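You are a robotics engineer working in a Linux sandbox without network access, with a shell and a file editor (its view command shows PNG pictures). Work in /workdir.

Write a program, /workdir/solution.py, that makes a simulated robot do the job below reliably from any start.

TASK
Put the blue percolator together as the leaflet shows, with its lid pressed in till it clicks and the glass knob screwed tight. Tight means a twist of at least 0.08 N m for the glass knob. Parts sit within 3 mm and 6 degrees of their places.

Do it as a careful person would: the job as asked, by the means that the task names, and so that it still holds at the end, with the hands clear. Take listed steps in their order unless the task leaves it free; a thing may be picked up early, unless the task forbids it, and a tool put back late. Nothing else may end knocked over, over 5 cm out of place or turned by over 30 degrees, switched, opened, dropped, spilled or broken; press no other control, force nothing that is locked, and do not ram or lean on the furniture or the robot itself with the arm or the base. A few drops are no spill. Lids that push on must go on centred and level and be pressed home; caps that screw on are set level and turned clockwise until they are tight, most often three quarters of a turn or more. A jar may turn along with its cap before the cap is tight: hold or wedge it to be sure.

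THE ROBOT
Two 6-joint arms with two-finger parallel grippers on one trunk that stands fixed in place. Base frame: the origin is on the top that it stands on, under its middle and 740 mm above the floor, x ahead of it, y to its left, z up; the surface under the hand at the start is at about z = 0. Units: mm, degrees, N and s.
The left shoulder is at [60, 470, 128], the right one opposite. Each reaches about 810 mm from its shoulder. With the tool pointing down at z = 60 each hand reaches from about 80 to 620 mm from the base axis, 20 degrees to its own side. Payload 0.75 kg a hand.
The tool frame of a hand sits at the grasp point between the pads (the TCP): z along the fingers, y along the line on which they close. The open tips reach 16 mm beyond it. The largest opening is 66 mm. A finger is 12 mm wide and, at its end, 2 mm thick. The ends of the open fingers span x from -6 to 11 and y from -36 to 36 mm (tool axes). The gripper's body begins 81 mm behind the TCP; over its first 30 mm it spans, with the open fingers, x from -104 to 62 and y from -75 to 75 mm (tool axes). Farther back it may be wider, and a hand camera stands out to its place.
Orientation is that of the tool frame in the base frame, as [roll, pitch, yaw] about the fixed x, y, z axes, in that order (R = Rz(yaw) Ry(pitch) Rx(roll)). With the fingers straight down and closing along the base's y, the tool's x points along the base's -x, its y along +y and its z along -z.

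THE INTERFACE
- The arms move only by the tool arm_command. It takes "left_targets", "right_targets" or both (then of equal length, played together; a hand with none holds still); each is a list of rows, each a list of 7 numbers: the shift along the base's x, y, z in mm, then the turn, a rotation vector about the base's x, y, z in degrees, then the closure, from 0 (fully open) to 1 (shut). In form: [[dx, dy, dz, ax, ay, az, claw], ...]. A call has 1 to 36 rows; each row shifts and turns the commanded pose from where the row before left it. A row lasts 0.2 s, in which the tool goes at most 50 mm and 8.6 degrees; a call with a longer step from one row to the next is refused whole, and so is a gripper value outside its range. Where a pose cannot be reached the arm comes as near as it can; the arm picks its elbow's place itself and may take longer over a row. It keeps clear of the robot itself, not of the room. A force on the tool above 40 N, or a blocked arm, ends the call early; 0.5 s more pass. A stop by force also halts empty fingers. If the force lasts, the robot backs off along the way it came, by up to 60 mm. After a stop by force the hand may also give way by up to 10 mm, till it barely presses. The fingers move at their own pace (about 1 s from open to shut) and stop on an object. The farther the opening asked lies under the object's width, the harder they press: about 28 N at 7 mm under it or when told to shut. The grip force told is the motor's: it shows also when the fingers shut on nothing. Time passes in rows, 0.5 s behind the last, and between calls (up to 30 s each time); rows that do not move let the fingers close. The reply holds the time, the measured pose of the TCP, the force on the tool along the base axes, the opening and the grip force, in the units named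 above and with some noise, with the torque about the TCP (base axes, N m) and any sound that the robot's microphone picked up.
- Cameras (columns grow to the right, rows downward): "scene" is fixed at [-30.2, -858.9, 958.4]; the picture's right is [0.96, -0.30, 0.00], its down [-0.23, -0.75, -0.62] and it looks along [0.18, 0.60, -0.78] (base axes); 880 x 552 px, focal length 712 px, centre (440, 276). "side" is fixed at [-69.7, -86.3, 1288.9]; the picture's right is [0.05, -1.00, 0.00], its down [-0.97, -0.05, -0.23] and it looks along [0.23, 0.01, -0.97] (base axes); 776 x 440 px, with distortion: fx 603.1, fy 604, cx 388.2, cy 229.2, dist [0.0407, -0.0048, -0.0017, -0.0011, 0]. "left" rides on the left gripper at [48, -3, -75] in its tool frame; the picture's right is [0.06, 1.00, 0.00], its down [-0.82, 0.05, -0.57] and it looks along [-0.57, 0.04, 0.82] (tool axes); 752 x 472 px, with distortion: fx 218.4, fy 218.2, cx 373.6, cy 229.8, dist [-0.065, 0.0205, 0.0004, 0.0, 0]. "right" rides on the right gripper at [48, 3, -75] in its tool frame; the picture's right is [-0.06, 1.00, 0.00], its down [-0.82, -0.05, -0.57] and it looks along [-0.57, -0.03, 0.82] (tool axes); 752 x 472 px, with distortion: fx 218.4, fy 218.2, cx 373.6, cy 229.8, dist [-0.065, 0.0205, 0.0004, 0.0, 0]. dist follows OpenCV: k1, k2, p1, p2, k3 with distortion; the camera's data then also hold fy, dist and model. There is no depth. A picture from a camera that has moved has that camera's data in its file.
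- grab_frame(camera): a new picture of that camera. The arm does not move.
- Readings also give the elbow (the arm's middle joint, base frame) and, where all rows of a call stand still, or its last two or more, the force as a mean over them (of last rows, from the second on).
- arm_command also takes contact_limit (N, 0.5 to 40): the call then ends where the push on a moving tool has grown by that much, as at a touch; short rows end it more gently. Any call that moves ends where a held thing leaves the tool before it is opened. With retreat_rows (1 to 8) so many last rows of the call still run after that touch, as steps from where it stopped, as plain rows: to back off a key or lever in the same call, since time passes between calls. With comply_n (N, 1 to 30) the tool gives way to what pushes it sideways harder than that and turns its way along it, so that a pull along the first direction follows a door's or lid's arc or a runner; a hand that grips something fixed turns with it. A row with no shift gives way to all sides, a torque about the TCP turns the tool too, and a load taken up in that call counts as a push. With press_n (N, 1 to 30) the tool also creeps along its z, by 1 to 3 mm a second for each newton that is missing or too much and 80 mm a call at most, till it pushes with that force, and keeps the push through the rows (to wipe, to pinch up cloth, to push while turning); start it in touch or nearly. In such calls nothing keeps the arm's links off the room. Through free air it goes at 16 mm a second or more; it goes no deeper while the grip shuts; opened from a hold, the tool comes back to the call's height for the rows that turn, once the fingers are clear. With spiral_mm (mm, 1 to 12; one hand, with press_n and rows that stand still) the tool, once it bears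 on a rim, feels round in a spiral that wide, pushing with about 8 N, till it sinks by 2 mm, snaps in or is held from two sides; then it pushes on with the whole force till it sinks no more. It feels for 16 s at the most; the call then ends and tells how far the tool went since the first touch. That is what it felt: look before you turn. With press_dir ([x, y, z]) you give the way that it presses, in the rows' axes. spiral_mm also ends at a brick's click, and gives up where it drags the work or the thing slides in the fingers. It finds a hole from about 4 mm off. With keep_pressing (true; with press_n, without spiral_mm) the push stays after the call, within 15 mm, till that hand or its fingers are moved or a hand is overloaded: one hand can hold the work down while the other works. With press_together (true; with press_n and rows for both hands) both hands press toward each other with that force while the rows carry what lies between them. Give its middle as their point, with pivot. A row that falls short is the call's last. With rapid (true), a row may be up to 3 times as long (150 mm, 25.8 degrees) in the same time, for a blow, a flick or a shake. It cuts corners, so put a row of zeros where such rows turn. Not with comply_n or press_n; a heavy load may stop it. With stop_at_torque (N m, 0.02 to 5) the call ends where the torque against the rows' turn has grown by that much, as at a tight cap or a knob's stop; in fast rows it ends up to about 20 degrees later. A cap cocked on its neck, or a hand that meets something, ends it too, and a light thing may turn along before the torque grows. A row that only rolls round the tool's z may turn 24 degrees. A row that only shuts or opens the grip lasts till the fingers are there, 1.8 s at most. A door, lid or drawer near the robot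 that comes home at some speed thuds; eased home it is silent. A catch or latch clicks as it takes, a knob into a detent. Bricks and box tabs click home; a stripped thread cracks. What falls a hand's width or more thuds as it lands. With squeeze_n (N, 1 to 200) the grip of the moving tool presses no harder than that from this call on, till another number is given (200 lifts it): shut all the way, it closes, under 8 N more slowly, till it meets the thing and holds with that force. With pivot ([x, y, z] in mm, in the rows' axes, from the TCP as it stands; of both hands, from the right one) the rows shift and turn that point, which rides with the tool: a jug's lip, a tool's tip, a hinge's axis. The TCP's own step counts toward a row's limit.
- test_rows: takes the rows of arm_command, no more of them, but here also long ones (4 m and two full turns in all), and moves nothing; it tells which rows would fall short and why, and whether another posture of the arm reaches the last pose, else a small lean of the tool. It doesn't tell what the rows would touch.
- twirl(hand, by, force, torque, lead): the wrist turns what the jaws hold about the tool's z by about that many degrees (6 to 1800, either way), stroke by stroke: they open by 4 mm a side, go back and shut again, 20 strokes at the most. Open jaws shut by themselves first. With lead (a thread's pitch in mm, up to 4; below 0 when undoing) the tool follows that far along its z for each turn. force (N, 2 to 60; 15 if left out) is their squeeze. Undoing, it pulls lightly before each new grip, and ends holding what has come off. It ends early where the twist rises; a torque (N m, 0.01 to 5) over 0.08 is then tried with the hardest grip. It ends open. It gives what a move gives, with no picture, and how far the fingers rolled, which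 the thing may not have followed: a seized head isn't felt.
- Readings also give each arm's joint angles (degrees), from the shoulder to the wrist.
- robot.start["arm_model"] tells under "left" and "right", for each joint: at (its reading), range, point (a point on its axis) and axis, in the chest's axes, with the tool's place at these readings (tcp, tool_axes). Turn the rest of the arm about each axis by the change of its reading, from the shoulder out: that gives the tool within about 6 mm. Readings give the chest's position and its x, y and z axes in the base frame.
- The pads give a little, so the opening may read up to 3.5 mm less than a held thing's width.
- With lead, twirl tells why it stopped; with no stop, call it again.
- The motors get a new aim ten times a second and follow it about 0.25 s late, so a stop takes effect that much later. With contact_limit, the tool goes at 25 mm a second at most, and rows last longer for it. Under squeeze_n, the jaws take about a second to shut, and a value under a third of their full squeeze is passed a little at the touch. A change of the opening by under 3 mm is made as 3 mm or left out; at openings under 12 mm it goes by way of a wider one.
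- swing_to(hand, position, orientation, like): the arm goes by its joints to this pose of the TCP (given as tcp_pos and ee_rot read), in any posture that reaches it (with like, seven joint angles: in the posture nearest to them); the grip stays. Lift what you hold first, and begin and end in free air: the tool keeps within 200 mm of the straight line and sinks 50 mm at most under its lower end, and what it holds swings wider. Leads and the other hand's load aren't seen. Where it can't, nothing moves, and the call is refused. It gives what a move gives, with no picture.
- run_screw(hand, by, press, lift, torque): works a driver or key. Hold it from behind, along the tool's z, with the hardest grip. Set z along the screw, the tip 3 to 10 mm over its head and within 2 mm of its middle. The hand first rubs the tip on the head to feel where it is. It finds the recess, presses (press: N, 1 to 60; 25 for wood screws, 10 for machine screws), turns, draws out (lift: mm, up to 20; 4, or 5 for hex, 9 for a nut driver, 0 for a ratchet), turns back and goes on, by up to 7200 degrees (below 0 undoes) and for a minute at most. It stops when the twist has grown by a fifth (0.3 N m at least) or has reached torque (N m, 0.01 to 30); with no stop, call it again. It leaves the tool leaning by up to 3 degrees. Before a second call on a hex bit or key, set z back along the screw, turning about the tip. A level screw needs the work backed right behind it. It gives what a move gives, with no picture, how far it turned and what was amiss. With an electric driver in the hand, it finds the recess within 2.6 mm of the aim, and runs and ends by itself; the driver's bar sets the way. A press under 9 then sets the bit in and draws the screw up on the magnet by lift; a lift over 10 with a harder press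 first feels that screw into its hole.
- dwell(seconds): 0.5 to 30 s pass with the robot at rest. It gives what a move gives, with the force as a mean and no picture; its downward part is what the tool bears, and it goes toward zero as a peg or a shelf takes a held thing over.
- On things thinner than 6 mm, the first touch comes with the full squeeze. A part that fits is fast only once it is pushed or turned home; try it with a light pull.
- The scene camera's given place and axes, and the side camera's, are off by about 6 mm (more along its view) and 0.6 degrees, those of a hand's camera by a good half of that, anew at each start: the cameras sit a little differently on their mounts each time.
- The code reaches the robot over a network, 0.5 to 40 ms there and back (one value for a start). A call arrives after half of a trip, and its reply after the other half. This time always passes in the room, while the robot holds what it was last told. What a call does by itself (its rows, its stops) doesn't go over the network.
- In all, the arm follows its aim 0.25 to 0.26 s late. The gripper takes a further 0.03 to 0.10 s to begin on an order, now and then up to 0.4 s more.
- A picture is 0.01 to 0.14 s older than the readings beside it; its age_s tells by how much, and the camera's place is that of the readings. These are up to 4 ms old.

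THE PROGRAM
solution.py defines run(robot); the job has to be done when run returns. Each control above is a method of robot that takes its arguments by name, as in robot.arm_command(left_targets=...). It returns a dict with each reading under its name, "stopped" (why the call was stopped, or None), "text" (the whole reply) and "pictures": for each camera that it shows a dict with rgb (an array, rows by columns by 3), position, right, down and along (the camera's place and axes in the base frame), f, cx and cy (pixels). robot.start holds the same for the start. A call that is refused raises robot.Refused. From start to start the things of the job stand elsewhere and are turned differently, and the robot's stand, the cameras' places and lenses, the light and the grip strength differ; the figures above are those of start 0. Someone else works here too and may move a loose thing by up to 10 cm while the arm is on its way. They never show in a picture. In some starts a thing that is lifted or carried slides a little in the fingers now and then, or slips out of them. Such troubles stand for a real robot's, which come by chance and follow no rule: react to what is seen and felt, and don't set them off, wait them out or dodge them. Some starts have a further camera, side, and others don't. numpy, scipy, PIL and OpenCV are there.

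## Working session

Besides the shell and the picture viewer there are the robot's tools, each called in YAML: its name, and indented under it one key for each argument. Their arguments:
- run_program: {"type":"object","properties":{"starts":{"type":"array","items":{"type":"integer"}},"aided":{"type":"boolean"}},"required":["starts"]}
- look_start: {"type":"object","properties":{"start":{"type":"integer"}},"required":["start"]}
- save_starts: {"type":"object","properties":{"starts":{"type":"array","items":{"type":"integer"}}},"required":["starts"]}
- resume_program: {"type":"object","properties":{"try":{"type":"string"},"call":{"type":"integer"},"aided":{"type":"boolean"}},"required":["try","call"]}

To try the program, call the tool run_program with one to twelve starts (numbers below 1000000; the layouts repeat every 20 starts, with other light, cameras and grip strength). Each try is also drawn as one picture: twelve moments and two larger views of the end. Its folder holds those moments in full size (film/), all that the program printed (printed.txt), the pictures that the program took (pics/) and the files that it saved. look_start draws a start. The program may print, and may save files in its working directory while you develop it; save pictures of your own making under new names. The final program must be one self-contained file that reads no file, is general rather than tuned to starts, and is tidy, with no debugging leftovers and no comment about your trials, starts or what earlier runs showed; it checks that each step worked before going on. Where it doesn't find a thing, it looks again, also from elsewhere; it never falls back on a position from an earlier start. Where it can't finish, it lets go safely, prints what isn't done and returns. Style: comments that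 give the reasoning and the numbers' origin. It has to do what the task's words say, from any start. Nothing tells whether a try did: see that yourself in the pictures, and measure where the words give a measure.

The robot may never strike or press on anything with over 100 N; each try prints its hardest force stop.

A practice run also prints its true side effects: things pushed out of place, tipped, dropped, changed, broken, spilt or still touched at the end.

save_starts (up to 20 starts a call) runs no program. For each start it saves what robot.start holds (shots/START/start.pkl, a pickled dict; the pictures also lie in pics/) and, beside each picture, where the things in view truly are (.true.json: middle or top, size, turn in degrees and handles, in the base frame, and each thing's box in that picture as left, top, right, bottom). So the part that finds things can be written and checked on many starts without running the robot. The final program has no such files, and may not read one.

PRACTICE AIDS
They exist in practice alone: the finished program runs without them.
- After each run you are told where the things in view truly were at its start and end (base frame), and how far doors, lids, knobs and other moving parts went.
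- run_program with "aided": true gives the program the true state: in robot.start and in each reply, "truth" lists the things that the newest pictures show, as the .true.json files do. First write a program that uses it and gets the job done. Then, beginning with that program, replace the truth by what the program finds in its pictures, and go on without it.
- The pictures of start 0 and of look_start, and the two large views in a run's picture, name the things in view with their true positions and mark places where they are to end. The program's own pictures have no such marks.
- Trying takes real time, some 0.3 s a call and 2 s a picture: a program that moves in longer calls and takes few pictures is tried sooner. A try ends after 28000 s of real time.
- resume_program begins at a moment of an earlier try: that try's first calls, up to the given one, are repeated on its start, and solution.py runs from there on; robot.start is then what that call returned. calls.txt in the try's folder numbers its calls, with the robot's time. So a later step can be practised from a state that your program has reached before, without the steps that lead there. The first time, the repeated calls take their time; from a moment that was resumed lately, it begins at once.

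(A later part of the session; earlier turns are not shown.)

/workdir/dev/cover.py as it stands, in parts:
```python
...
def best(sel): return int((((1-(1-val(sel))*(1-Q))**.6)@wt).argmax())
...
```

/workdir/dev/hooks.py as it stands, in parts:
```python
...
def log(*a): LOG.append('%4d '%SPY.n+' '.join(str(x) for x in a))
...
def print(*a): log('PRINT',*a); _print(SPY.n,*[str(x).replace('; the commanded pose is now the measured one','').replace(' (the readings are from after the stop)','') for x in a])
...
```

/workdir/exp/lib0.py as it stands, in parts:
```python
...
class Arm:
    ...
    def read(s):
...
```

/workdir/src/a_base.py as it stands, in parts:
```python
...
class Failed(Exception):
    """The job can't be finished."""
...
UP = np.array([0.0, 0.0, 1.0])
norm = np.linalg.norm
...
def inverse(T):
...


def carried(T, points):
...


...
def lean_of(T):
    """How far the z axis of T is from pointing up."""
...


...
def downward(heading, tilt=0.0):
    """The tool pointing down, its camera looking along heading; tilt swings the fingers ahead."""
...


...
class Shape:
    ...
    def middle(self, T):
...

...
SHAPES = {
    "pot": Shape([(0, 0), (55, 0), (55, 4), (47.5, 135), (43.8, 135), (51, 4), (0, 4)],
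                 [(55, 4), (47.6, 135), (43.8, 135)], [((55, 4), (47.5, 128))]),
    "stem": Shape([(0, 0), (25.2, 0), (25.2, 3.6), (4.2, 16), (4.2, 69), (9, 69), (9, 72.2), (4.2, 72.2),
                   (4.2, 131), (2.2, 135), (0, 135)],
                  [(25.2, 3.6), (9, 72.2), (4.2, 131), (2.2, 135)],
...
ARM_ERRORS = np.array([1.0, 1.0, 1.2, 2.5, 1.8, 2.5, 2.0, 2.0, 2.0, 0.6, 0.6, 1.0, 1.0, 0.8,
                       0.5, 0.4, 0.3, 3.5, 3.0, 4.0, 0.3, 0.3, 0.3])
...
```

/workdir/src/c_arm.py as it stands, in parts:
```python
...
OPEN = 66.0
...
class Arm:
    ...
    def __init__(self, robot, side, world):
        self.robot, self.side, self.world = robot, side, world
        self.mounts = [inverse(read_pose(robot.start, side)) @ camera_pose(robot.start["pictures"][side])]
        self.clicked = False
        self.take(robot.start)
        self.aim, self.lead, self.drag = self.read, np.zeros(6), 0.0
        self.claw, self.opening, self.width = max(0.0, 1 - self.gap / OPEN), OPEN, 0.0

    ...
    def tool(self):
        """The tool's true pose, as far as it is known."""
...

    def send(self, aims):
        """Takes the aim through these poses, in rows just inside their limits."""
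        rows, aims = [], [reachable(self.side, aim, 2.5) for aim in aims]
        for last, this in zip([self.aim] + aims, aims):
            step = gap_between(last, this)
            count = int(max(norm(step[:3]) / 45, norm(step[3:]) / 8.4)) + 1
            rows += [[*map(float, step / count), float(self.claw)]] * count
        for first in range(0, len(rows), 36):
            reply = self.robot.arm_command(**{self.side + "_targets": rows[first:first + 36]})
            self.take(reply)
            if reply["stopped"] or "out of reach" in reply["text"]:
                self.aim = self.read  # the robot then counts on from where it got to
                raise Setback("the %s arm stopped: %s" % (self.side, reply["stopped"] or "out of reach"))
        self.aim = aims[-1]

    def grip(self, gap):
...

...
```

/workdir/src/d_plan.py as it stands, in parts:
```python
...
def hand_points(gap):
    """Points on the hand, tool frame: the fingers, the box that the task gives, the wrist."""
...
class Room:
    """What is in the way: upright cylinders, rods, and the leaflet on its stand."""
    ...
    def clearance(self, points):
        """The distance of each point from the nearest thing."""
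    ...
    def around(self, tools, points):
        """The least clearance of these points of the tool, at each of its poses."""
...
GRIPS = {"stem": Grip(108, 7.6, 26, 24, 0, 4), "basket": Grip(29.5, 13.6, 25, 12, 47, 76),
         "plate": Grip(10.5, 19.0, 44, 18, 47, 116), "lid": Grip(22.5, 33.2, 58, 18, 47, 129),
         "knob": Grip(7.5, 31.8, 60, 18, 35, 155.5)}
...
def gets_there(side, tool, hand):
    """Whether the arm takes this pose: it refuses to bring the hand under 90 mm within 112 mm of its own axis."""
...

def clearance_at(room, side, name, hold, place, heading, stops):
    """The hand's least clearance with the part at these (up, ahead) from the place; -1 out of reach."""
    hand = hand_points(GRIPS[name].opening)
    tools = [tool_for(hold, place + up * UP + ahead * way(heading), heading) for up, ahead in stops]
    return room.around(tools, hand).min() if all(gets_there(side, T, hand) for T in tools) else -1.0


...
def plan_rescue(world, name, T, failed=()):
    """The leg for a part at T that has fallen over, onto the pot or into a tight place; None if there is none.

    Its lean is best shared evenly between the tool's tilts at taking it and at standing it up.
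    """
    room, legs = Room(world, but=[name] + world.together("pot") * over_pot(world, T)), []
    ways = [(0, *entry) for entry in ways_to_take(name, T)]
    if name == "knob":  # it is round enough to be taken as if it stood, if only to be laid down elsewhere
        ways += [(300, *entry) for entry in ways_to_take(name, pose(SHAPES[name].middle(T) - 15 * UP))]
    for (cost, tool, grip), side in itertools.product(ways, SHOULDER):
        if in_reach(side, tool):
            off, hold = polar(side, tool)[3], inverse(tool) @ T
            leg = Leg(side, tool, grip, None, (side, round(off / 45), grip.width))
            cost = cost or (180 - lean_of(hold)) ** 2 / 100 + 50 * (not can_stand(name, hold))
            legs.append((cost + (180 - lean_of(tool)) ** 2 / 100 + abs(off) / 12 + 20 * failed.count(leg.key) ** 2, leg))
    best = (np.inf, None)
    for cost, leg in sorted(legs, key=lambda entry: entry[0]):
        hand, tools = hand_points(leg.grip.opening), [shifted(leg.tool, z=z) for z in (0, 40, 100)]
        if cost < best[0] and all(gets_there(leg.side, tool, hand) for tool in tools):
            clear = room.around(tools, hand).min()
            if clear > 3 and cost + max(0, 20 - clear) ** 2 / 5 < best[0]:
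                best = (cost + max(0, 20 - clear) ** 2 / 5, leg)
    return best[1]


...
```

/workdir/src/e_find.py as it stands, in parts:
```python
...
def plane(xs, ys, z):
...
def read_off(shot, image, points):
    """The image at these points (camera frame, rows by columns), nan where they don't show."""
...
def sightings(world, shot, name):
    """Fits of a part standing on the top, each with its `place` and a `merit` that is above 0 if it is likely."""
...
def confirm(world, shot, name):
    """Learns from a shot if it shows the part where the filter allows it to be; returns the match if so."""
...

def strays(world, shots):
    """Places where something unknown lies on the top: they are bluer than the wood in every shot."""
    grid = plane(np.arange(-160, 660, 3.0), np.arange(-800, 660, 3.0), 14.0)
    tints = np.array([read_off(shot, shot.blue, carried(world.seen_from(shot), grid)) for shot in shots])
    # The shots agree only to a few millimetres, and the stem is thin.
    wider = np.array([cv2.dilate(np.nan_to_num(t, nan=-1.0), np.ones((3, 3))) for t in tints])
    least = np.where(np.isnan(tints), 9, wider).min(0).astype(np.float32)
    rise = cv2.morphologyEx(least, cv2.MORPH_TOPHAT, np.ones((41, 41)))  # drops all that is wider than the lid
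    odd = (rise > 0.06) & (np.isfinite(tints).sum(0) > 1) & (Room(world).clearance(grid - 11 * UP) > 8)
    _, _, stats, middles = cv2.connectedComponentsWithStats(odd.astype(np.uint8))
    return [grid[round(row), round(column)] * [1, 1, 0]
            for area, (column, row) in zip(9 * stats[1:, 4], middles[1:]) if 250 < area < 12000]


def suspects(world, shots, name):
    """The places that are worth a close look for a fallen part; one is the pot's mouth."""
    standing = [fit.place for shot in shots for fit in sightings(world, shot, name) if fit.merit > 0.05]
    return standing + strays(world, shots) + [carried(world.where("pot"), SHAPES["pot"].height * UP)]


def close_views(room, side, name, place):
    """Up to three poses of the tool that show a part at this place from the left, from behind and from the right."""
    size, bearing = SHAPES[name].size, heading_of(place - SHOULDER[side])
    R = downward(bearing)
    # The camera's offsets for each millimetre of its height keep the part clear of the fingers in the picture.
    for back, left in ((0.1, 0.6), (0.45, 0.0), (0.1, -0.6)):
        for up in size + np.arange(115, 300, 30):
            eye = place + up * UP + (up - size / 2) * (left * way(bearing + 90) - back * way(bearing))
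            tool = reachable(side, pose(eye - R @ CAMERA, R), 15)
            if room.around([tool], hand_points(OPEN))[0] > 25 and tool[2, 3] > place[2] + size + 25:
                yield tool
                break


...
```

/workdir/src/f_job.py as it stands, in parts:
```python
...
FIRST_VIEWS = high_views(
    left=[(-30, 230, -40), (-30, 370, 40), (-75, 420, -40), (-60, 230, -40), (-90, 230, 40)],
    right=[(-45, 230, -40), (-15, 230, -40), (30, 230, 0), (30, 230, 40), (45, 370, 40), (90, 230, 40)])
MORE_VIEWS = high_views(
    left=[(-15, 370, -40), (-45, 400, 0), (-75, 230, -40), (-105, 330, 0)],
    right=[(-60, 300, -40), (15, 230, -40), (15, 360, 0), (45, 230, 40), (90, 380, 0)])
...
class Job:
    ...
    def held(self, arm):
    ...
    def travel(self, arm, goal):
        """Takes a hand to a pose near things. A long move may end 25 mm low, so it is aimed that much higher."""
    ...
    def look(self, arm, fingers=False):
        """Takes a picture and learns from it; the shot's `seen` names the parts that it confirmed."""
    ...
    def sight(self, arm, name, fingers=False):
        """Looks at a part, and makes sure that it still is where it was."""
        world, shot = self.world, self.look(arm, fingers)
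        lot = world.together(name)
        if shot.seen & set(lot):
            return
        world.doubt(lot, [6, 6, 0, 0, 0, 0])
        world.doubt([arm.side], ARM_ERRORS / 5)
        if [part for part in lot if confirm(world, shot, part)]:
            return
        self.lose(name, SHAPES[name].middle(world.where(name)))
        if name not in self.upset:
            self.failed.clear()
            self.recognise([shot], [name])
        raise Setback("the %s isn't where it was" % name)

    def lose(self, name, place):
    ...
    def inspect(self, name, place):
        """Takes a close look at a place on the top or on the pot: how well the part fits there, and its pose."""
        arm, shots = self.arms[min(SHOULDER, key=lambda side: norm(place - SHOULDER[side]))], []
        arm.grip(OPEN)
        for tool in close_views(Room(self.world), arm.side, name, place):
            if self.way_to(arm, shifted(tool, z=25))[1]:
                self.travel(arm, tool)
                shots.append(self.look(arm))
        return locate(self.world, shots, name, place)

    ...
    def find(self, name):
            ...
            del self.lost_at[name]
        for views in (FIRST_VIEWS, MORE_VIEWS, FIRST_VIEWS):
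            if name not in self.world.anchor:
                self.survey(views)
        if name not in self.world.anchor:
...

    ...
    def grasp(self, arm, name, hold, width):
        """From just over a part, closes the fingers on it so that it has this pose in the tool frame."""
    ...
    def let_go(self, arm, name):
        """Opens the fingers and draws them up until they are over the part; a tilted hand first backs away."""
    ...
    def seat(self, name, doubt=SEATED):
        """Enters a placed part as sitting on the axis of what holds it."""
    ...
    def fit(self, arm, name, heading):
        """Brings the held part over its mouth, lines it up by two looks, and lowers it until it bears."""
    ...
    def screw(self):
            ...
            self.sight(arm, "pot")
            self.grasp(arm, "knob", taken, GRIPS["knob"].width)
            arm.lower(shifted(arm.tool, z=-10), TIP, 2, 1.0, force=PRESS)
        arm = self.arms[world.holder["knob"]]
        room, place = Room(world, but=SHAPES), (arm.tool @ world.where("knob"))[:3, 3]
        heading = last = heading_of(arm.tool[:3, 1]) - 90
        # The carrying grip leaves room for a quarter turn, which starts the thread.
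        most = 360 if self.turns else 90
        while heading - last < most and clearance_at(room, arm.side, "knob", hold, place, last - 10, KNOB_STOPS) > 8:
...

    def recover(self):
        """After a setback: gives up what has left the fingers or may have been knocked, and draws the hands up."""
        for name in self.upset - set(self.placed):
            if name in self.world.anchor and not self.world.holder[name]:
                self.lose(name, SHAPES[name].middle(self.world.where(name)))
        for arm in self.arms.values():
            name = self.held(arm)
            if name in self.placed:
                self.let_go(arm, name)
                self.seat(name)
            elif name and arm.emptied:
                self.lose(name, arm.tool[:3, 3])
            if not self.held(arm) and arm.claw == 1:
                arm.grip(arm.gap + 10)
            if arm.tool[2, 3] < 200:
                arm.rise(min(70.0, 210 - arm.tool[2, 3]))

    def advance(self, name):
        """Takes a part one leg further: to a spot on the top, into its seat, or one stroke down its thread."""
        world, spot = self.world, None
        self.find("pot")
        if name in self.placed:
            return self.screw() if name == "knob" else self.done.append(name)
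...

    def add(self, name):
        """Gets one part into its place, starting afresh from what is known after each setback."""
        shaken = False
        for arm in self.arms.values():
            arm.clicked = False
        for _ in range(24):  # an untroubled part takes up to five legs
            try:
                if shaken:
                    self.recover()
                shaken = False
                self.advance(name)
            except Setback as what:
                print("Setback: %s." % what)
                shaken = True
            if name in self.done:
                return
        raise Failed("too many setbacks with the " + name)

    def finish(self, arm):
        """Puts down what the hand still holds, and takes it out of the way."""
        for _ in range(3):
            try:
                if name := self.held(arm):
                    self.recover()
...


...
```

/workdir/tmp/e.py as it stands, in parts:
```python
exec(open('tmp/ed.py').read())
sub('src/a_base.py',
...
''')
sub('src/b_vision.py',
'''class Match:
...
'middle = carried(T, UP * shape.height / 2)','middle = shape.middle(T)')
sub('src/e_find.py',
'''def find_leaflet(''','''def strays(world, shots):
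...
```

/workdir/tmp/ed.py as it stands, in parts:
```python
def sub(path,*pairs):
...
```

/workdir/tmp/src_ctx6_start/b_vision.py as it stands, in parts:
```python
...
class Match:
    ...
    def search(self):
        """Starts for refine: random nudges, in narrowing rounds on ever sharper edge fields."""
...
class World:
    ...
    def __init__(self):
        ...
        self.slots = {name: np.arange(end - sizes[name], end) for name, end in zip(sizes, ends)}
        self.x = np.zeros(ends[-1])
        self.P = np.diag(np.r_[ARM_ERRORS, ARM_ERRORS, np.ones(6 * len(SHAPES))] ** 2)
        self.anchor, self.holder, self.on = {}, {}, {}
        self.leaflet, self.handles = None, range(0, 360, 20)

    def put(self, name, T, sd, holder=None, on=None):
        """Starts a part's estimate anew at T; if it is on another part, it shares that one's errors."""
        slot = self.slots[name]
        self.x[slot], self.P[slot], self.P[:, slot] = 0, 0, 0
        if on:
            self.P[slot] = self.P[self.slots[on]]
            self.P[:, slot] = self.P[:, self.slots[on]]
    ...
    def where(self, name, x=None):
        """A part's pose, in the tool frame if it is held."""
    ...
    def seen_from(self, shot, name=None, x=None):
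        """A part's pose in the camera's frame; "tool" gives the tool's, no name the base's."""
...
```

View /workdir/tmp/a.png

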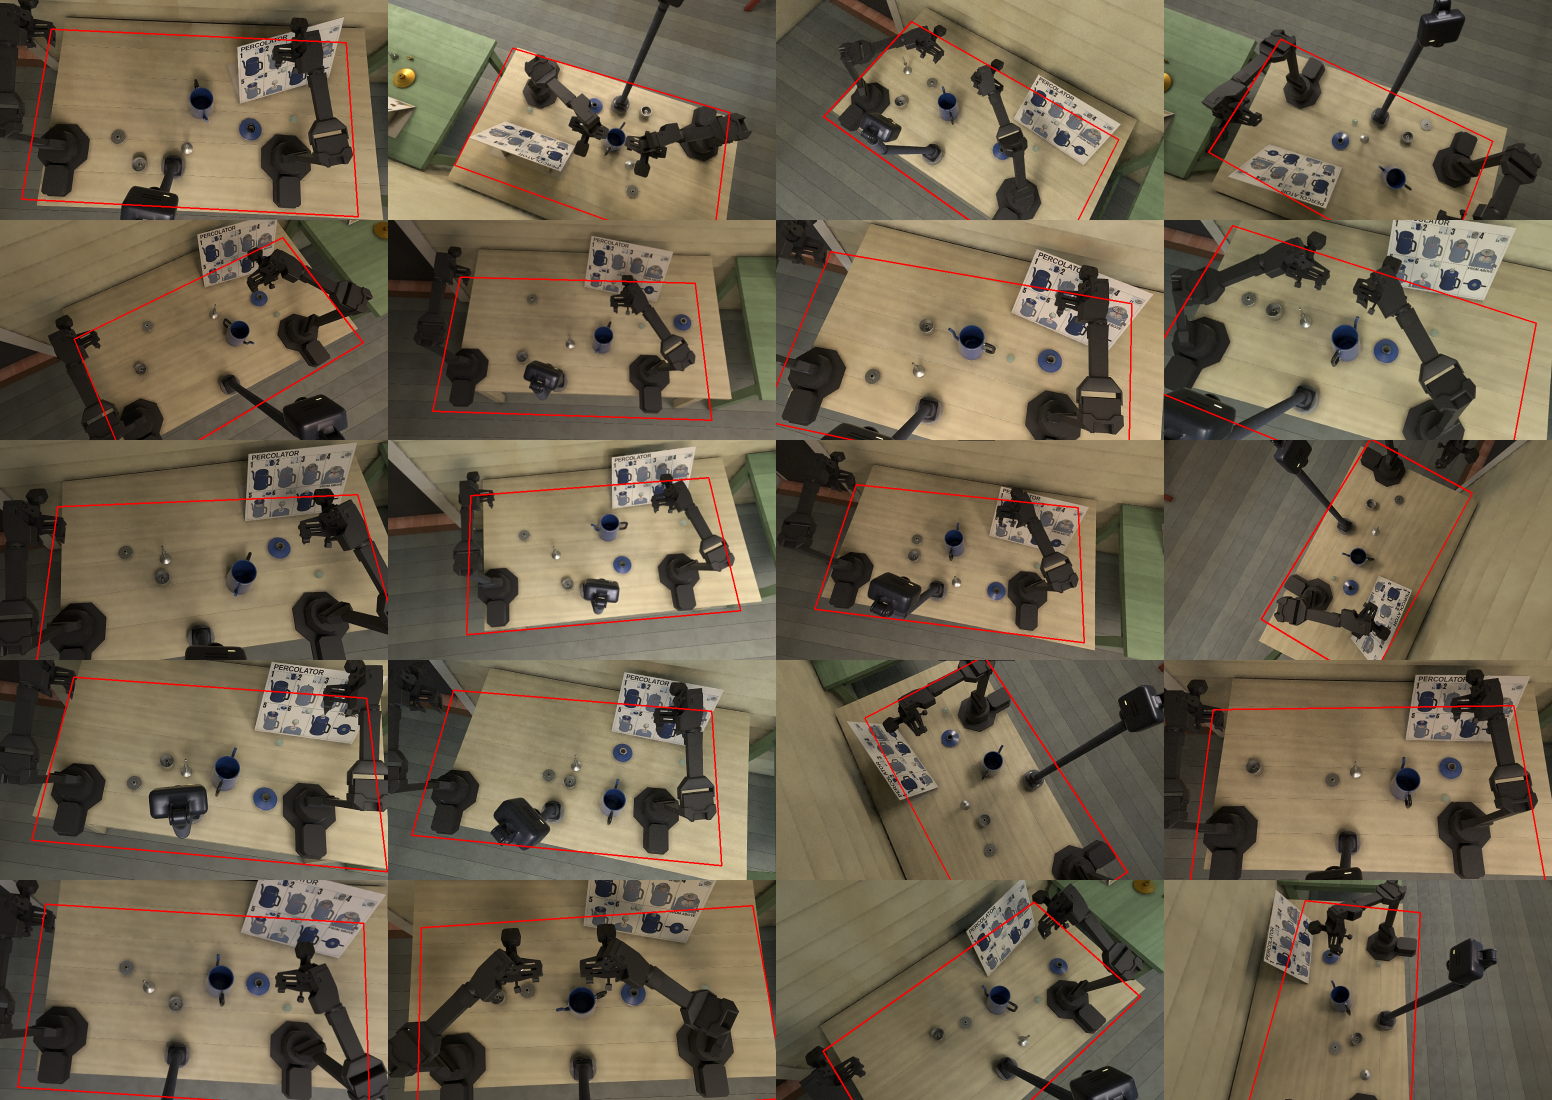

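```bash
cd /workdir && rm -rf tmp/src_ctx7_start && cp -r src tmp/src_ctx7_start && python3 - <<'E'
exec(open('tmp/ed.py').read())
sub('src/d_plan.py',
'''def clearance_at(room,''','''def in_bounds(tool, hand):
    """Whether the hand keeps well off the mast's head, and off a wall at the top's far edge (640 mm or more)."""
    x, y, z = carried(tool, hand).T
    return x.max() < 605 and not ((np.hypot(x + 90, y) < 130) & (z > 250)).any()


def clearance_at(room,''',
'''        if cost < best[0] and all(gets_there(leg.side, tool, hand) for tool in tools):''',
'''        if cost < best[0] and in_bounds(leg.tool, hand) and all(gets_there(leg.side, t, hand) for t in tools):''',
'''            legs.append((cost + (180 - lean_of(tool)) ** 2 / 100 + abs(off) / 12 + 20 * failed.count(leg.key) ** 2, leg))
''','''            cost += (180 - lean_of(tool)) ** 2 / 100 + abs(off) / 12 + 20 * failed.count(leg.key) ** 2
            legs.append((cost, leg))
''')
sub('src/e_find.py',
('def strays(','def close_views('),'''def strays(world, shots):
    """Places where something unknown lies on the top: they are bluer than the wood in every shot."""
    room, grid = Room(world), plane(np.arange(-160, 630, 3.0), np.arange(-800, 660, 3.0), 14.0)
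    tints = np.array([read_off(shot, shot.blue, carried(world.seen_from(shot), grid)) for shot in shots])
    # The shots agree only to a few millimetres, and the stem is thin.
    wider = np.array([cv2.dilate(np.nan_to_num(t, nan=-1.0), np.ones((3, 3))) for t in tints])
    least = np.where(np.isnan(tints), 9, wider).min(0).astype(np.float32)
    rise = cv2.morphologyEx(least, cv2.MORPH_TOPHAT, np.ones((41, 41)))  # drops all that is wider than the lid
    odd = (rise > 0.06) & (np.isfinite(tints).sum(0) > 1) & (room.clearance(grid - 11 * UP) > 8)
    _, _, stats, middles = cv2.connectedComponentsWithStats(odd.astype(np.uint8))
    cells = [(round(row), round(column)) for area, (column, row) in zip(9 * stats[1:, 4], middles[1:])
             if 250 < area < 12000]
    # A place that known things hide from every shot has their colour.
    eyes = [inverse(world.seen_from(shot))[:3, 3] for shot in shots]
    return [grid[cell] * [1, 1, 0] for cell in cells
            if any(np.isfinite(t[cell]) and room.clearance(np.linspace(grid[cell], eye, 40)).min() > 0
                   for t, eye in zip(tints, eyes))]


def suspects(world, shots, name):
    """The places that are worth a close look for a fallen part.

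    One is the pot's mouth, but not for the knob: in outline, the lid's socket is too much like it.
    """
    standing = [fit.place for shot in shots for fit in sightings(world, shot, name) if fit.merit > 0.05]
    mouth = carried(world.where("pot"), SHAPES["pot"].height * UP)
    return standing + strays(world, shots) + [mouth] * (name != "knob")


''',
'''    R = downward(bearing)
''','''    R, hand = downward(bearing), hand_points(OPEN)
''',
'''            if room.around([tool], hand_points(OPEN))[0] > 25 and tool[2, 3] > place[2] + size + 25:''',
'''            if in_bounds(tool, hand) and room.around([tool], hand)[0] > 25 and tool[2, 3] > place[2] + size + 25:''')
sub('src/c_arm.py',
'''        self.clicked = False
''','''        self.clicked, self.knocks = False, 0
''',
'''                self.aim = self.read  # the robot then counts on from where it got to
''','''                self.aim = self.read  # the robot then counts on from where it got to
                self.knocks += "force" in str(reply["stopped"])
''')
sub('src/f_job.py',
'''                self.travel(arm, tool)
                shots.append(self.look(arm))
''','''                self.travel(arm, tool)
                shots.append(self.sight(arm, "pot") if place[2] and not shots else self.look(arm))
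''',
'''        """Looks at a part, and makes sure that it still is where it was."""''',
'''        """Looks at a part, makes sure that it still is where it was, and returns the shot."""''',
'''        if shot.seen & set(lot):
            return
''','''        if shot.seen & set(lot):
            return shot
''',
'''        if [part for part in lot if confirm(world, shot, part)]:
            return
''','''        if [part for part in lot if confirm(world, shot, part)]:
            return shot
''',
'''        for views in (FIRST_VIEWS, MORE_VIEWS, FIRST_VIEWS):
            if name not in self.world.anchor:
''','''        for views in (FIRST_VIEWS, MORE_VIEWS, FIRST_VIEWS):
            if name not in self.world.anchor and name not in self.upset:
''',
'''            self.grasp(arm, "knob", taken, GRIPS["knob"].width)
''','''            try:
                self.grasp(arm, "knob", taken, GRIPS["knob"].width)
            finally:
                if arm.gap < 5:  # the socket is empty
                    del self.placed["knob"]
                    world.on["knob"], self.turns = None, []
''',
'''                self.lose(name, arm.tool[:3, 3])
''','''                self.lose(name, arm.tool[:3, 3])
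                if name == "knob" and norm(arm.tool[:2, 3] - self.world.where("pot")[:2, 3]) < 15:
                    self.placed[name] = GRIPS[name].seat  # it may be in its socket; the next grasp tells
                    self.seat(name)
''',
'''            if name in self.done:
                return
''','''            if name in self.done:
                return
            if sum(arm.knocks for arm in self.arms.values()) > 3:
                raise Failed("the hands keep running into something")
''')
E
grep -n "lost_at" src/f_job.py
```

```text
39:        self.lost_at = {}  # where parts were before they went missing
115:        self.lost_at[name] = place
198:        if name in self.lost_at:
199:            (self.hunt if name in self.upset else self.seek)(name, self.lost_at[name])
200:            del self.lost_at[name]
```

```bash
cd /workdir && python3 - <<'E'
exec(open('tmp/ed.py').read())
sub('src/f_job.py',
'''            if name not in self.world.anchor and name not in self.upset:
''','''            if name not in self.world.anchor:
''',
('    def recover(self):','    def advance('),'''    def recover(self):
        """After a setback: gives up what has left the fingers or may have been knocked, and draws the hands up."""
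        world = self.world
        for name in self.upset - set(self.placed):
            if name in world.anchor and not world.holder[name]:
                self.lose(name, SHAPES[name].middle(world.where(name)))
        for arm in self.arms.values():
            name = self.held(arm)
            if name in self.placed:
                self.let_go(arm, name)
                self.seat(name)
            elif name and arm.emptied:
                self.lose(name, arm.tool[:3, 3])
                if name == "knob" and "lid" in world.anchor and norm((arm.tool - world.where("lid"))[:2, 3]) < 15:
                    self.placed[name] = GRIPS[name].seat  # it may be in its socket; the next grasp tells
                    self.seat(name)
            if not self.held(arm) and arm.claw == 1:
                arm.grip(arm.gap + 10)
            if arm.tool[2, 3] < 200:
                arm.rise(min(70.0, 210 - arm.tool[2, 3]))

''',
('    def add(self, name):','    def finish('),'''    def add(self, name):
        """Gets one part into its place, starting afresh from what is known after each setback."""
        shaken, setbacks = False, 0
        for arm in self.arms.values():
            arm.clicked = False
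        for _ in range(24):  # an untroubled part takes up to five legs
            try:
                if shaken:
                    self.recover()
                    if setbacks % 5 == 0 and not any(self.world.holder.values()):
                        self.world.unlearn()  # a false match may have misled the filter
                shaken = False
                self.advance(name)
            except Setback as what:
                print("Setback: %s." % what)
                shaken, setbacks = True, setbacks + 1
            if name in self.done:
                return
            if sum(arm.knocks for arm in self.arms.values()) > 3:
                raise Failed("the hands keep running into something")
        raise Failed("too many setbacks with the " + name)

''')
sub('src/b_vision.py',
'''        self.x = np.zeros(ends[-1])
        self.P = np.diag(np.r_[ARM_ERRORS, ARM_ERRORS, np.ones(6 * len(SHAPES))] ** 2)
        self.anchor, self.holder, self.on = {}, {}, {}
        self.leaflet, self.handles = None, range(0, 360, 20)
''','''        self.leaflet, self.handles = None, range(0, 360, 20)
        self.unlearn()

    def unlearn(self):
        self.P = np.diag(np.r_[ARM_ERRORS, ARM_ERRORS, np.ones(6 * len(SHAPES))] ** 2)
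        self.x = np.zeros(len(self.P))
        self.anchor, self.holder, self.on = {}, {}, {}
''')
E
./build.sh exp/none.py
```

```text
2083 solution.py
```

run_program:
  starts: [82,86,87,90,93,95,96,97,74,81,101,94]
  aided: true

```text
start 82: the program ran to its end; ended at 574 s after 568 calls; force stops 0; side effects: none; picture: runs/027_start82/film.png
truly, at the start (base frame, mm): percolator pot middle [243.0, 73.0, 68.0], turned -130.0 degrees; pump stem middle [323.0, 421.0, 68.0], turned -153.0 degrees; percolator basket middle [135.0, 313.0, 23.0], turned -32.0 degrees; spreader plate middle [335.0, 255.0, 9.0], turned -148.0 degrees; percolator lid middle [218.0, -280.0, 14.0], turned -125.0 degrees; glass knob middle [321.0, -417.0, 15.0], turned 124.0 degrees; leaflet middle [490.0, -453.0, 133.0], turned -93.0 degrees
truly, at the end (base frame, mm): percolator pot middle [235.0, 75.0, 68.0], turned -174.0 degrees; pump stem middle [236.0, 74.0, 72.0], turned 115.0 degrees; percolator basket middle [236.0, 74.0, 98.0], turned -76.0 degrees; spreader plate middle [236.0, 74.0, 125.0], turned 104.0 degrees; percolator lid middle [236.0, 75.0, 143.0], turned 92.0 degrees; glass knob middle [236.0, 75.0, 165.0], turned 80.0 degrees; leaflet middle [490.0, -453.0, 133.0], turned -93.0 degrees
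201 Setback: the left arm stopped: stopped in row 5 (left hand): the held thing left the tool.
234 Setback: the plate isn't where it was.
568 The percolator is put together.
calls 568 t 573.8 real 1090

start 86: the program ran to its end; ended at 543 s after 523 calls; force stops 0; side effects: none; picture: runs/027_start86/film.png
truly, at the start (base frame, mm): percolator pot middle [281.0, -113.0, 68.0], turned -101.0 degrees; pump stem middle [144.0, 78.0, 68.0], turned 38.0 degrees; percolator basket middle [325.0, 86.0, 23.0], turned -67.0 degrees; spreader plate middle [88.0, 252.0, 9.0], turned -134.0 degrees; percolator lid middle [284.0, -434.0, 14.0], turned 124.0 degrees; glass knob middle [261.0, -276.0, 15.0], turned 177.0 degrees; leaflet middle [505.0, -477.0, 133.0], turned -105.0 degrees
truly, at the end (base frame, mm): percolator pot middle [282.0, -113.0, 68.0], turned -102.0 degrees; pump stem middle [283.0, -112.0, 72.0], turned 12.0 degrees; percolator basket middle [284.0, -112.0, 98.0], turned -150.0 degrees; spreader plate middle [283.0, -111.0, 125.0], turned -154.0 degrees; percolator lid middle [283.0, -112.0, 143.0], turned 169.0 degrees; glass knob middle [283.0, -112.0, 165.0], turned 114.0 degrees; leaflet middle [505.0, -477.0, 133.0], turned -105.0 degrees
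523 The percolator is put together.
calls 523 t 542.9 real 1020

start 87: the program ran to its end; ended at 692 s after 646 calls; force stops 0; side effects: none; picture: runs/027_start87/film.png
truly, at the start (base frame, mm): percolator pot middle [237.0, -69.0, 68.0], turned 171.0 degrees; pump stem middle [285.0, 125.0, 68.0], turned -57.0 degrees; percolator basket middle [274.0, 253.0, 23.0], turned 164.0 degrees; spreader plate middle [294.0, 385.0, 9.0], turned -90.0 degrees; percolator lid middle [280.0, -218.0, 14.0], turned 105.0 degrees; glass knob middle [414.0, -372.0, 15.0], turned 98.0 degrees; leaflet middle [684.0, -300.0, 133.0], turned -81.0 degrees
truly, at the end (base frame, mm): percolator pot middle [238.0, -69.0, 68.0], turned 169.0 degrees; pump stem middle [239.0, -69.0, 72.0], turned -98.0 degrees; percolator basket middle [240.0, -69.0, 98.0], turned 114.0 degrees; spreader plate middle [240.0, -69.0, 125.0], turned 80.0 degrees; percolator lid middle [239.0, -69.0, 143.0], turned 144.0 degrees; glass knob middle [239.0, -69.0, 165.0], turned -57.0 degrees
190 Setback: the left arm stopped: stopped in row 3 (left hand): the held thing left the tool.
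646 The percolator is put together.
calls 646 t 692.1 real 1243

start 90: the program ran to its end; ended at 489 s after 487 calls; force stops 0; side effects: none; picture: runs/027_start90/film.png
truly, at the start (base frame, mm): percolator pot middle [257.0, -58.0, 68.0], turned 174.0 degrees; pump stem middle [61.0, -92.0, 68.0], turned 41.0 degrees; percolator basket middle [170.0, 154.0, 23.0], turned -31.0 degrees; spreader plate middle [281.0, 164.0, 9.0], turned -145.0 degrees; percolator lid middle [39.0, -307.0, 14.0], turned 55.0 degrees; glass knob middle [200.0, -516.0, 15.0], turned 136.0 degrees; leaflet middle [413.0, -463.0, 133.0], turned -99.0 degrees
truly, at the end (base frame, mm): percolator pot middle [267.0, -67.0, 68.0], turned 152.0 degrees; pump stem middle [269.0, -68.0, 72.0], turned 5.0 degrees; percolator basket middle [269.0, -68.0, 98.0], turned 173.0 degrees; spreader plate middle [269.0, -67.0, 125.0], turned 58.0 degrees; percolator lid middle [269.0, -67.0, 143.0], turned -3.0 degrees; glass knob middle [269.0, -67.0, 165.0], turned -24.0 degrees; leaflet middle [413.0, -463.0, 133.0], turned -99.0 degrees
487 The percolator is put together.
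calls 487 t 489.2 real 984

start 93: the program ran to its end; ended at 708 s after 647 calls; force stops 0; side effects: none; picture: runs/027_start93/film.png
truly, at the start (base frame, mm): percolator pot middle [57.0, -263.0, 68.0], turned 173.0 degrees; pump stem middle [239.0, -82.0, 68.0], turned -136.0 degrees; percolator basket middle [145.0, -62.0, 23.0], turned 83.0 degrees; spreader plate middle [178.0, 45.0, 9.0], turned 129.0 degrees; percolator lid middle [328.0, -304.0, 14.0], turned -142.0 degrees; glass knob middle [302.0, -593.0, 15.0], turned -49.0 degrees; leaflet middle [509.0, -462.0, 133.0], turned -97.0 degrees
truly, at the end (base frame, mm): percolator pot middle [56.0, -262.0, 68.0], turned 168.0 degrees; pump stem middle [58.0, -263.0, 72.0], turned -112.0 degrees; percolator basket middle [58.0, -263.0, 98.0], turned -46.0 degrees; spreader plate middle [58.0, -263.0, 125.0], turned 125.0 degrees; percolator lid middle [58.0, -263.0, 143.0], turned -83.0 degrees; glass knob middle [58.0, -263.0, 165.0], turned -146.0 degrees; leaflet middle [509.0, -462.0, 133.0], turned -97.0 degrees
135 Setback: the right arm stopped: stopped in row 7 (right hand): the held thing left the tool.
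171 Setback: the basket isn't where it was.
270 Setback: the basket isn't where it was.
647 The percolator is put together.
calls 647 t 708.2 real 1220

start 95: the program ran to its end; ended at 646 s after 626 calls; force stops 0; side effects: none; picture: runs/027_start95/film.png
truly, at the start (base frame, mm): percolator pot middle [227.0, -233.0, 68.0], turned -175.0 degrees; pump stem middle [301.0, -35.0, 68.0], turned 130.0 degrees; percolator basket middle [319.0, 390.0, 23.0], turned -130.0 degrees; spreader plate middle [266.0, 64.0, 9.0], turned -168.0 degrees; percolator lid middle [311.0, -442.0, 14.0], turned 171.0 degrees; glass knob middle [177.0, -407.0, 15.0], turned -121.0 degrees; leaflet middle [532.0, -471.0, 133.0], turned -92.0 degrees
truly, at the end (base frame, mm): percolator pot middle [228.0, -235.0, 68.0], turned -174.0 degrees; pump stem middle [230.0, -235.0, 72.0], turned 127.0 degrees; percolator basket middle [230.0, -235.0, 98.0], turned 163.0 degrees; spreader plate middle [230.0, -235.0, 125.0], turned 178.0 degrees; percolator lid middle [229.0, -235.0, 143.0], turned -140.0 degrees; glass knob middle [229.0, -235.0, 165.0], turned 85.0 degrees; leaflet middle [532.0, -471.0, 133.0], turned -92.0 degrees
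178 Setback: the right arm stopped: stopped in row 3 (right hand): the held thing left the tool.
226 Setback: the right arm stopped: stopped in row 1 (right hand): the held thing left the tool.
320 Setback: the basket stuck 4 mm above its seat.
626 The percolator is put together.
calls 626 t 645.8 real 1144

start 96: the program ran to its end; ended at 565 s after 565 calls; force stops 0; side effects: none; picture: runs/027_start96/film.png
truly, at the start (base frame, mm): percolator pot middle [293.0, -146.0, 68.0], turned -171.0 degrees; pump stem middle [265.0, 138.0, 68.0], turned -26.0 degrees; percolator basket middle [198.0, 20.0, 23.0], turned 175.0 degrees; spreader plate middle [340.0, 236.0, 9.0], turned 79.0 degrees; percolator lid middle [308.0, -310.0, 14.0], turned -93.0 degrees; glass knob middle [216.0, -429.0, 15.0], turned -46.0 degrees; leaflet middle [574.0, -455.0, 133.0], turned -102.0 degrees
truly, at the end (base frame, mm): percolator pot middle [293.0, -146.0, 68.0], turned -171.0 degrees; pump stem middle [295.0, -146.0, 72.0], turned -81.0 degrees; percolator basket middle [295.0, -146.0, 98.0], turned 157.0 degrees; spreader plate middle [295.0, -146.0, 125.0], turned 31.0 degrees; percolator lid middle [295.0, -146.0, 143.0], turned -55.0 degrees; glass knob middle [295.0, -146.0, 165.0], turned 142.0 degrees; leaflet middle [574.0, -455.0, 133.0], turned -102.0 degrees
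565 The percolator is put together.
calls 565 t 564.8 real 1026

start 97: the program ran to its end; ended at 498 s after 511 calls; force stops 0; side effects: none; picture: runs/027_start97/film.png
truly, at the start (base frame, mm): percolator pot middle [241.0, -15.0, 68.0], turned -73.0 degrees; pump stem middle [418.0, 225.0, 68.0], turned -64.0 degrees; percolator basket middle [289.0, 308.0, 23.0], turned 160.0 degrees; spreader plate middle [312.0, 197.0, 9.0], turned -142.0 degrees; percolator lid middle [270.0, -218.0, 14.0], turned -100.0 degrees; glass knob middle [267.0, -498.0, 15.0], turned 139.0 degrees; leaflet middle [604.0, -270.0, 133.0], turned -105.0 degrees
truly, at the end (base frame, mm): percolator pot middle [239.0, -17.0, 68.0], turned -80.0 degrees; pump stem middle [238.0, -15.0, 72.0], turned -109.0 degrees; percolator basket middle [238.0, -16.0, 98.0], turned 4.0 degrees; spreader plate middle [238.0, -15.0, 125.0], turned 98.0 degrees; percolator lid middle [239.0, -15.0, 143.0], turned 177.0 degrees; glass knob middle [239.0, -15.0, 165.0], turned -4.0 degrees; leaflet middle [604.0, -270.0, 133.0], turned -105.0 degrees
261 Setback: the lid isn't where it was.
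286 Setback: the right arm stopped: stopped in row 6 (right hand): the held thing left the tool.
511 The percolator is put together.
calls 511 t 498.5 real 967

start 74: the program ran to its end; ended at 512 s after 499 calls; force stops 0; side effects: none; picture: runs/027_start74/film.png
truly, at the start (base frame, mm): percolator pot middle [152.0, -171.0, 68.0], turned 29.0 degrees; pump stem middle [373.0, -63.0, 68.0], turned 31.0 degrees; percolator basket middle [324.0, 51.0, 23.0], turned -136.0 degrees; spreader plate middle [374.0, 192.0, 9.0], turned 9.0 degrees; percolator lid middle [262.0, -418.0, 14.0], turned 58.0 degrees; glass knob middle [210.0, -569.0, 15.0], turned 176.0 degrees; leaflet middle [563.0, -414.0, 133.0], turned -84.0 degrees
truly, at the end (base frame, mm): percolator pot middle [153.0, -172.0, 68.0], turned 27.0 degrees; pump stem middle [151.0, -173.0, 72.0], turned 153.0 degrees; percolator basket middle [152.0, -173.0, 98.0], turned -131.0 degrees; spreader plate middle [152.0, -173.0, 125.0], turned -25.0 degrees; percolator lid middle [152.0, -173.0, 143.0], turned 117.0 degrees; glass knob middle [152.0, -173.0, 165.0], turned 71.0 degrees; leaflet middle [563.0, -414.0, 133.0], turned -84.0 degrees
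304 Setback: the right arm stopped: stopped in row 3 (right hand): the held thing left the tool.
499 The percolator is put together.
calls 499 t 511.8 real 949

start 81: the program ran to its end; ended at 483 s after 497 calls; force stops 0; side effects: none; picture: runs/027_start81/film.png
truly, at the start (base frame, mm): percolator pot middle [218.0, 18.0, 68.0], turned -13.0 degrees; pump stem middle [310.0, 141.0, 68.0], turned 179.0 degrees; percolator basket middle [-4.0, 146.0, 23.0], turned 174.0 degrees; spreader plate middle [431.0, 187.0, 9.0], turned 47.0 degrees; percolator lid middle [47.0, -140.0, 14.0], turned -171.0 degrees; glass knob middle [191.0, -487.0, 15.0], turned 156.0 degrees; leaflet middle [398.0, -383.0, 133.0], turned -91.0 degrees
truly, at the end (base frame, mm): percolator pot middle [222.0, 9.0, 68.0], turned -21.0 degrees; pump stem middle [220.0, 9.0, 72.0], turned 151.0 degrees; percolator basket middle [220.0, 9.0, 98.0], turned -161.0 degrees; spreader plate middle [220.0, 9.0, 125.0], turned -24.0 degrees; percolator lid middle [220.0, 9.0, 143.0], turned 55.0 degrees; glass knob middle [220.0, 9.0, 165.0], turned 27.0 degrees; leaflet middle [398.0, -383.0, 133.0], turned -91.0 degrees
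497 The percolator is put together.
calls 497 t 483.0 real 936

start 101: the program ran to its end; ended at 491 s after 478 calls; force stops 0; side effects: none; picture: runs/027_start101/film.png
truly, at the start (base frame, mm): percolator pot middle [218.0, 18.0, 68.0], turned -13.0 degrees; pump stem middle [310.0, 141.0, 68.0], turned 179.0 degrees; percolator basket middle [-4.0, 146.0, 23.0], turned 174.0 degrees; spreader plate middle [431.0, 187.0, 9.0], turned 47.0 degrees; percolator lid middle [47.0, -140.0, 14.0], turned -171.0 degrees; glass knob middle [191.0, -487.0, 15.0], turned 156.0 degrees; leaflet middle [398.0, -383.0, 133.0], turned -91.0 degrees
truly, at the end (base frame, mm): percolator pot middle [223.0, 14.0, 68.0], turned -26.0 degrees; pump stem middle [222.0, 14.0, 72.0], turned 147.0 degrees; percolator basket middle [221.0, 14.0, 98.0], turned -166.0 degrees; spreader plate middle [221.0, 14.0, 125.0], turned -30.0 degrees; percolator lid middle [222.0, 15.0, 143.0], turned 44.0 degrees; glass knob middle [222.0, 15.0, 165.0], turned 11.0 degrees; leaflet middle [398.0, -383.0, 133.0], turned -91.0 degrees
478 The percolator is put together.
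calls 478 t 490.9 real 974

start 94: the program ran to its end; ended at 512 s after 500 calls; force stops 0; side effects: none; picture: runs/027_start94/film.png
truly, at the start (base frame, mm): percolator pot middle [152.0, -171.0, 68.0], turned 29.0 degrees; pump stem middle [373.0, -63.0, 68.0], turned 31.0 degrees; percolator basket middle [324.0, 51.0, 23.0], turned -136.0 degrees; spreader plate middle [374.0, 192.0, 9.0], turned 9.0 degrees; percolator lid middle [262.0, -418.0, 14.0], turned 58.0 degrees; glass knob middle [210.0, -569.0, 15.0], turned 176.0 degrees; leaflet middle [563.0, -414.0, 133.0], turned -84.0 degrees
truly, at the end (base frame, mm): percolator pot middle [152.0, -172.0, 68.0], turned 25.0 degrees; pump stem middle [150.0, -173.0, 72.0], turned 172.0 degrees; percolator basket middle [150.0, -173.0, 98.0], turned -135.0 degrees; spreader plate middle [150.0, -173.0, 125.0], turned -19.0 degrees; percolator lid middle [150.0, -173.0, 143.0], turned 116.0 degrees; glass knob middle [150.0, -173.0, 165.0], turned 80.0 degrees; leaflet middle [563.0, -414.0, 133.0], turned -84.0 degrees
307 Setback: the right arm stopped: stopped in row 7 (right hand): the held thing left the tool.
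500 The percolator is put together.
calls 500 t 512.2 real 949
```

```bash
cd /workdir; for s in 82 90 86; do echo == $s; grep -A4 "twist" runs/027_start$s/log.txt | cut -c1-330; done
```

```text
== 82
 479   twist False 
        tq 3 1 -2 3 6 -1 
        Fz 2 6 8 5 9 9 
        z  180.6 180.4 180.4 180.2 180.1 180.1 gap 31.5
 480     {knob [243.0, 74.0] t0 y37 z153.0} {lid [243.0, 74.0] t0 y138 z129.0} {pot [242.0, 73.0] t0 y-130 z0.0}
--
 532   twist False 
        tq 1 4 5 2 -1 4 -2 0 2 4 1 5 3 1 1 0 1 3 8 2 2 8 17 13 11 11 5 15 11 
        Fz 3 2 5 4 7 8 10 9 10 8 10 10 12 14 14 12 15 15 15 14 15 14 14 14 14 14 13 13 14 
        z  188.8 188.6 188.6 188.2 188.1 188.0 187.9 187.8 187.4 187.1 186.9 186.4 186.6 186.1 186.0 186.8 186.8 186.7 186.9 186.9 186.8 185.2 185.1 184.8 184.8 184.8 184.7 184.7 184.7 gap 30.6
 533     {knob [237.0, 74.0] t0 y89 z150.0} {lid [237.0, 74.0] t0 y101 z129.0} {pot [235.0, 74.0] t0 y-167 z0.0}
--
 563   twist True 
        tq 31 18 13 15 
        Fz 7 11 10 10 
        z  184.6 184.6 184.6 184.6 gap 31.4
 564     {knob [237.0, 74.0] t0 y81 z150.0} {lid [237.0, 74.0] t0 y93 z129.0} {pot [235.0, 74.0] t0 y-173 z0.0}
== 90
 418   twist False 
        tq 1 1 1 4 4 3 
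        Fz 7 9 10 8 7 10 
        z  172.7 172.7 172.2 172.3 172.2 172.3 gap 32.3
 419     {knob [259.0, -59.0] t0 y-81 z153.0} {lid [259.0, -59.0] t0 y19 z129.0} {pot [257.0, -58.0] t0 y173 z0.0}
--
 481   twist True 
        tq -2 4 3 4 3 7 2 9 6 4 2 2 3 3 4 2 5 4 8 10 19 5 4 12 22 17 16 16 
        Fz 1 2 3 5 6 6 9 8 9 10 9 12 7 15 12 14 6 14 9 16 15 16 16 15 13 14 14 13 
        z  178.1 177.9 178.1 177.8 177.5 177.2 177.2 176.9 176.5 176.4 176.1 175.9 175.7 175.3 174.9 174.7 174.6 174.5 174.6 174.5 174.4 174.1 174.2 174.1 174.1 174.1 174.1 174.1 gap 32.0
 482     {knob [269.0, -66.0] t0 y-23 z150.0} {lid [269.0, -66.0] t0 y-2 z129.0} {pot [268.0, -65.0] t0 y153 z0.0}
== 86
 464   twist False 
        tq 0 -1 2 0 3 8 
        Fz 4 7 7 9 8 8 
        z  176.4 176.2 176.2 175.7 175.6 175.3 gap 32.3
 465     {knob [282.0, -112.0] t0 y26 z153.0} {lid [282.0, -112.0] t0 y171 z129.0} {pot [282.0, -114.0] t0 y-102 z0.0}
--
 517   twist True 
        tq 0 1 4 1 2 3 6 4 4 10 7 7 3 7 4 1 10 12 16 15 17 12 28 18 19 15 
        Fz 4 2 2 6 5 9 8 9 9 8 13 9 14 13 6 13 13 15 16 16 15 14 12 11 11 12 
        z  183.9 183.7 183.3 183.1 183.2 182.9 182.6 182.4 182.2 182.0 182.0 181.7 181.5 181.2 181.2 180.7 180.6 180.6 180.3 180.3 180.3 180.3 180.2 180.2 180.2 180.2 gap 31.5
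 518     {knob [283.0, -112.0] t0 y114 z150.0} {lid [283.0, -112.0] t0 y169 z129.0} {pot [283.0, -113.0] t0 y-102 z0.0}
```

```bash
cd /workdir && cat > dev/tight.py <<'E'
# knob turn relative to the lid, and last torques
import sys,glob,re,numpy as np
for run in sorted(sum([glob.glob('/workdir/runs/'+a+'*') for a in sys.argv[1:]],[])):
    L=open(run+'/log.txt').read().split('\n'); I=[i for i,l in enumerate(L) if ' twist ' in l]
    if not I: print(run[-12:],'none'); continue
    y=lambda l,n:float(re.search(r'\{%s [^}]* y(-?\d+)'%n,l).group(1))
    k0=[y(l,'knob') for l in L[:I[0]] if '{knob' in l][-1]
    rel=[k0-y(L[I[0]+4],'lid')]+[y(L[i+4],'knob')-y(L[i+4],'lid') for i in I]
    d=[(a-b+20)%360-20 for a,b in zip(rel,rel[1:])]
    tq=sum([[int(v) for v in L[i+1].split()[1:]] for i in I],[]); F=sum([[int(v) for v in L[i+2].split()[1:]] for i in I],[])
    print(run[-12:],d,sum(d),'pot',round((y(L[I[-1]+4],'pot')-y(L[I[0]+4],'pot')+180)%360-180),'free',np.median(tq[:18]),'last',tq[-9:],'F',F[-3:])
E
python3 dev/tight.py 025 027
```

```text
/025_start60 [89.0, 272.0] 361.0 pot -20 free 5.0 last [4, 7, 5, 11, 15, 28, 18, 14, 13] F [12, 12, 12]
/025_start61 [90.0, 273.0] 363.0 pot -11 free 4.0 last [13, 18, 15, 15, 16, 30, 16, 14, 13] F [14, 14, 14]
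/025_start63 [90.0, 271.0] 361.0 pot -14 free 5.5 last [21, 17, 16, 15, 14, 27, 20, 17, 18] F [15, 17, 15]
/025_start64 [90.0, 262.0, 8.0] 360.0 pot -48 free 2.5 last [11, 9, 15, 15, 12, 29, 23, 15, 15] F [11, 11, 10]
/025_start65 [90.0, 263.0] 353.0 pot 0 free 3.5 last [3, 7, 8, 12, 12, 24, 16, 15, 14] F [17, 16, 16]
/025_start68 [89.0, 270.0] 359.0 pot -8 free 4.5 last [-2, 10, 14, 16, 14, 38, 23, 25, 24] F [16, 16, 15]
/025_start69 [90.0, 271.0] 361.0 pot -2 free 1.5 last [13, 16, 13, 13, 13, 21, 16, 17, 12] F [15, 16, 15]
/025_start71 [88.0, 268.0] 356.0 pot 0 free 6.0 last [5, 12, 14, 19, 13, 22, 20, 25, 18] F [20, 19, 18]
/025_start72 [90.0, 262.0] 352.0 pot -1 free 4.5 last [6, 20, 15, 14, 13, 20, 19, 19, 17] F [16, 16, 16]
/025_start74 none
/025_start78 [90.0, 297.0, 60.0] 447.0 pot -14 free 4.0 last [-2, 3, 6, 10, 15, 32, 22, 13, 13] F [16, 17, 15]
/025_start79 [88.0, 277.0] 365.0 pot -6 free 5.0 last [15, 22, 22, 14, 11, 35, 22, 17, 13] F [15, 15, 15]
027_start101 [91.0, 276.0] 367.0 pot -6 free 4.0 last [13, 20, 14, 19, 16, 42, 23, 18, 14] F [15, 14, 16]
/027_start74 [90.0, 269.0] 359.0 pot -1 free 5.5 last [14, 18, 20, 18, 16, 23, 20, 20, 17] F [15, 15, 15]
/027_start81 [90.0, 267.0] 357.0 pot -3 free 3.0 last [3, 3, 2, 13, 11, 20, 16, 16, 17] F [18, 18, 17]
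/027_start82 [89.0, 271.0, 0.0] 360.0 pot -43 free 2.0 last [11, 11, 5, 15, 11, 31, 18, 13, 15] F [11, 10, 10]
/027_start86 [90.0, 270.0] 360.0 pot 0 free 3.0 last [12, 16, 15, 17, 12, 28, 18, 19, 15] F [11, 11, 12]
/027_start87 [90.0, 264.0] 354.0 pot -1 free 4.0 last [4, 5, 6, 8, 14, 19, 17, 14, 20] F [15, 15, 15]
/027_start90 [90.0, 281.0] 371.0 pot -20 free 3.0 last [10, 19, 5, 4, 12, 22, 17, 16, 16] F [14, 14, 13]
/027_start93 [90.0, 271.0] 361.0 pot -6 free 3.0 last [13, 18, 14, 12, 10, 32, 21, 16, 16] F [15, 14, 14]
/027_start94 [89.0, 260.0] 349.0 pot -1 free 5.0 last [7, 10, 6, 7, 16, 21, 18, 14, 20] F [18, 17, 16]
/027_start95 [90.0, 255.0] 345.0 pot -1 free 3.0 last [8, 6, 7, 11, 10, 16, 20, 17, 19] F [16, 16, 15]
/027_start96 [90.0, 271.0] 361.0 pot -1 free 4.5 last [8, 15, 17, 17, 13, 22, 21, 18, 17] F [13, 12, 12]
/027_start97 [89.0, 275.0] 364.0 pot -3 free 4.5 last [13, 20, 17, 14, 15, 31, 19, 13, 11] F [17, 16, 17]
```

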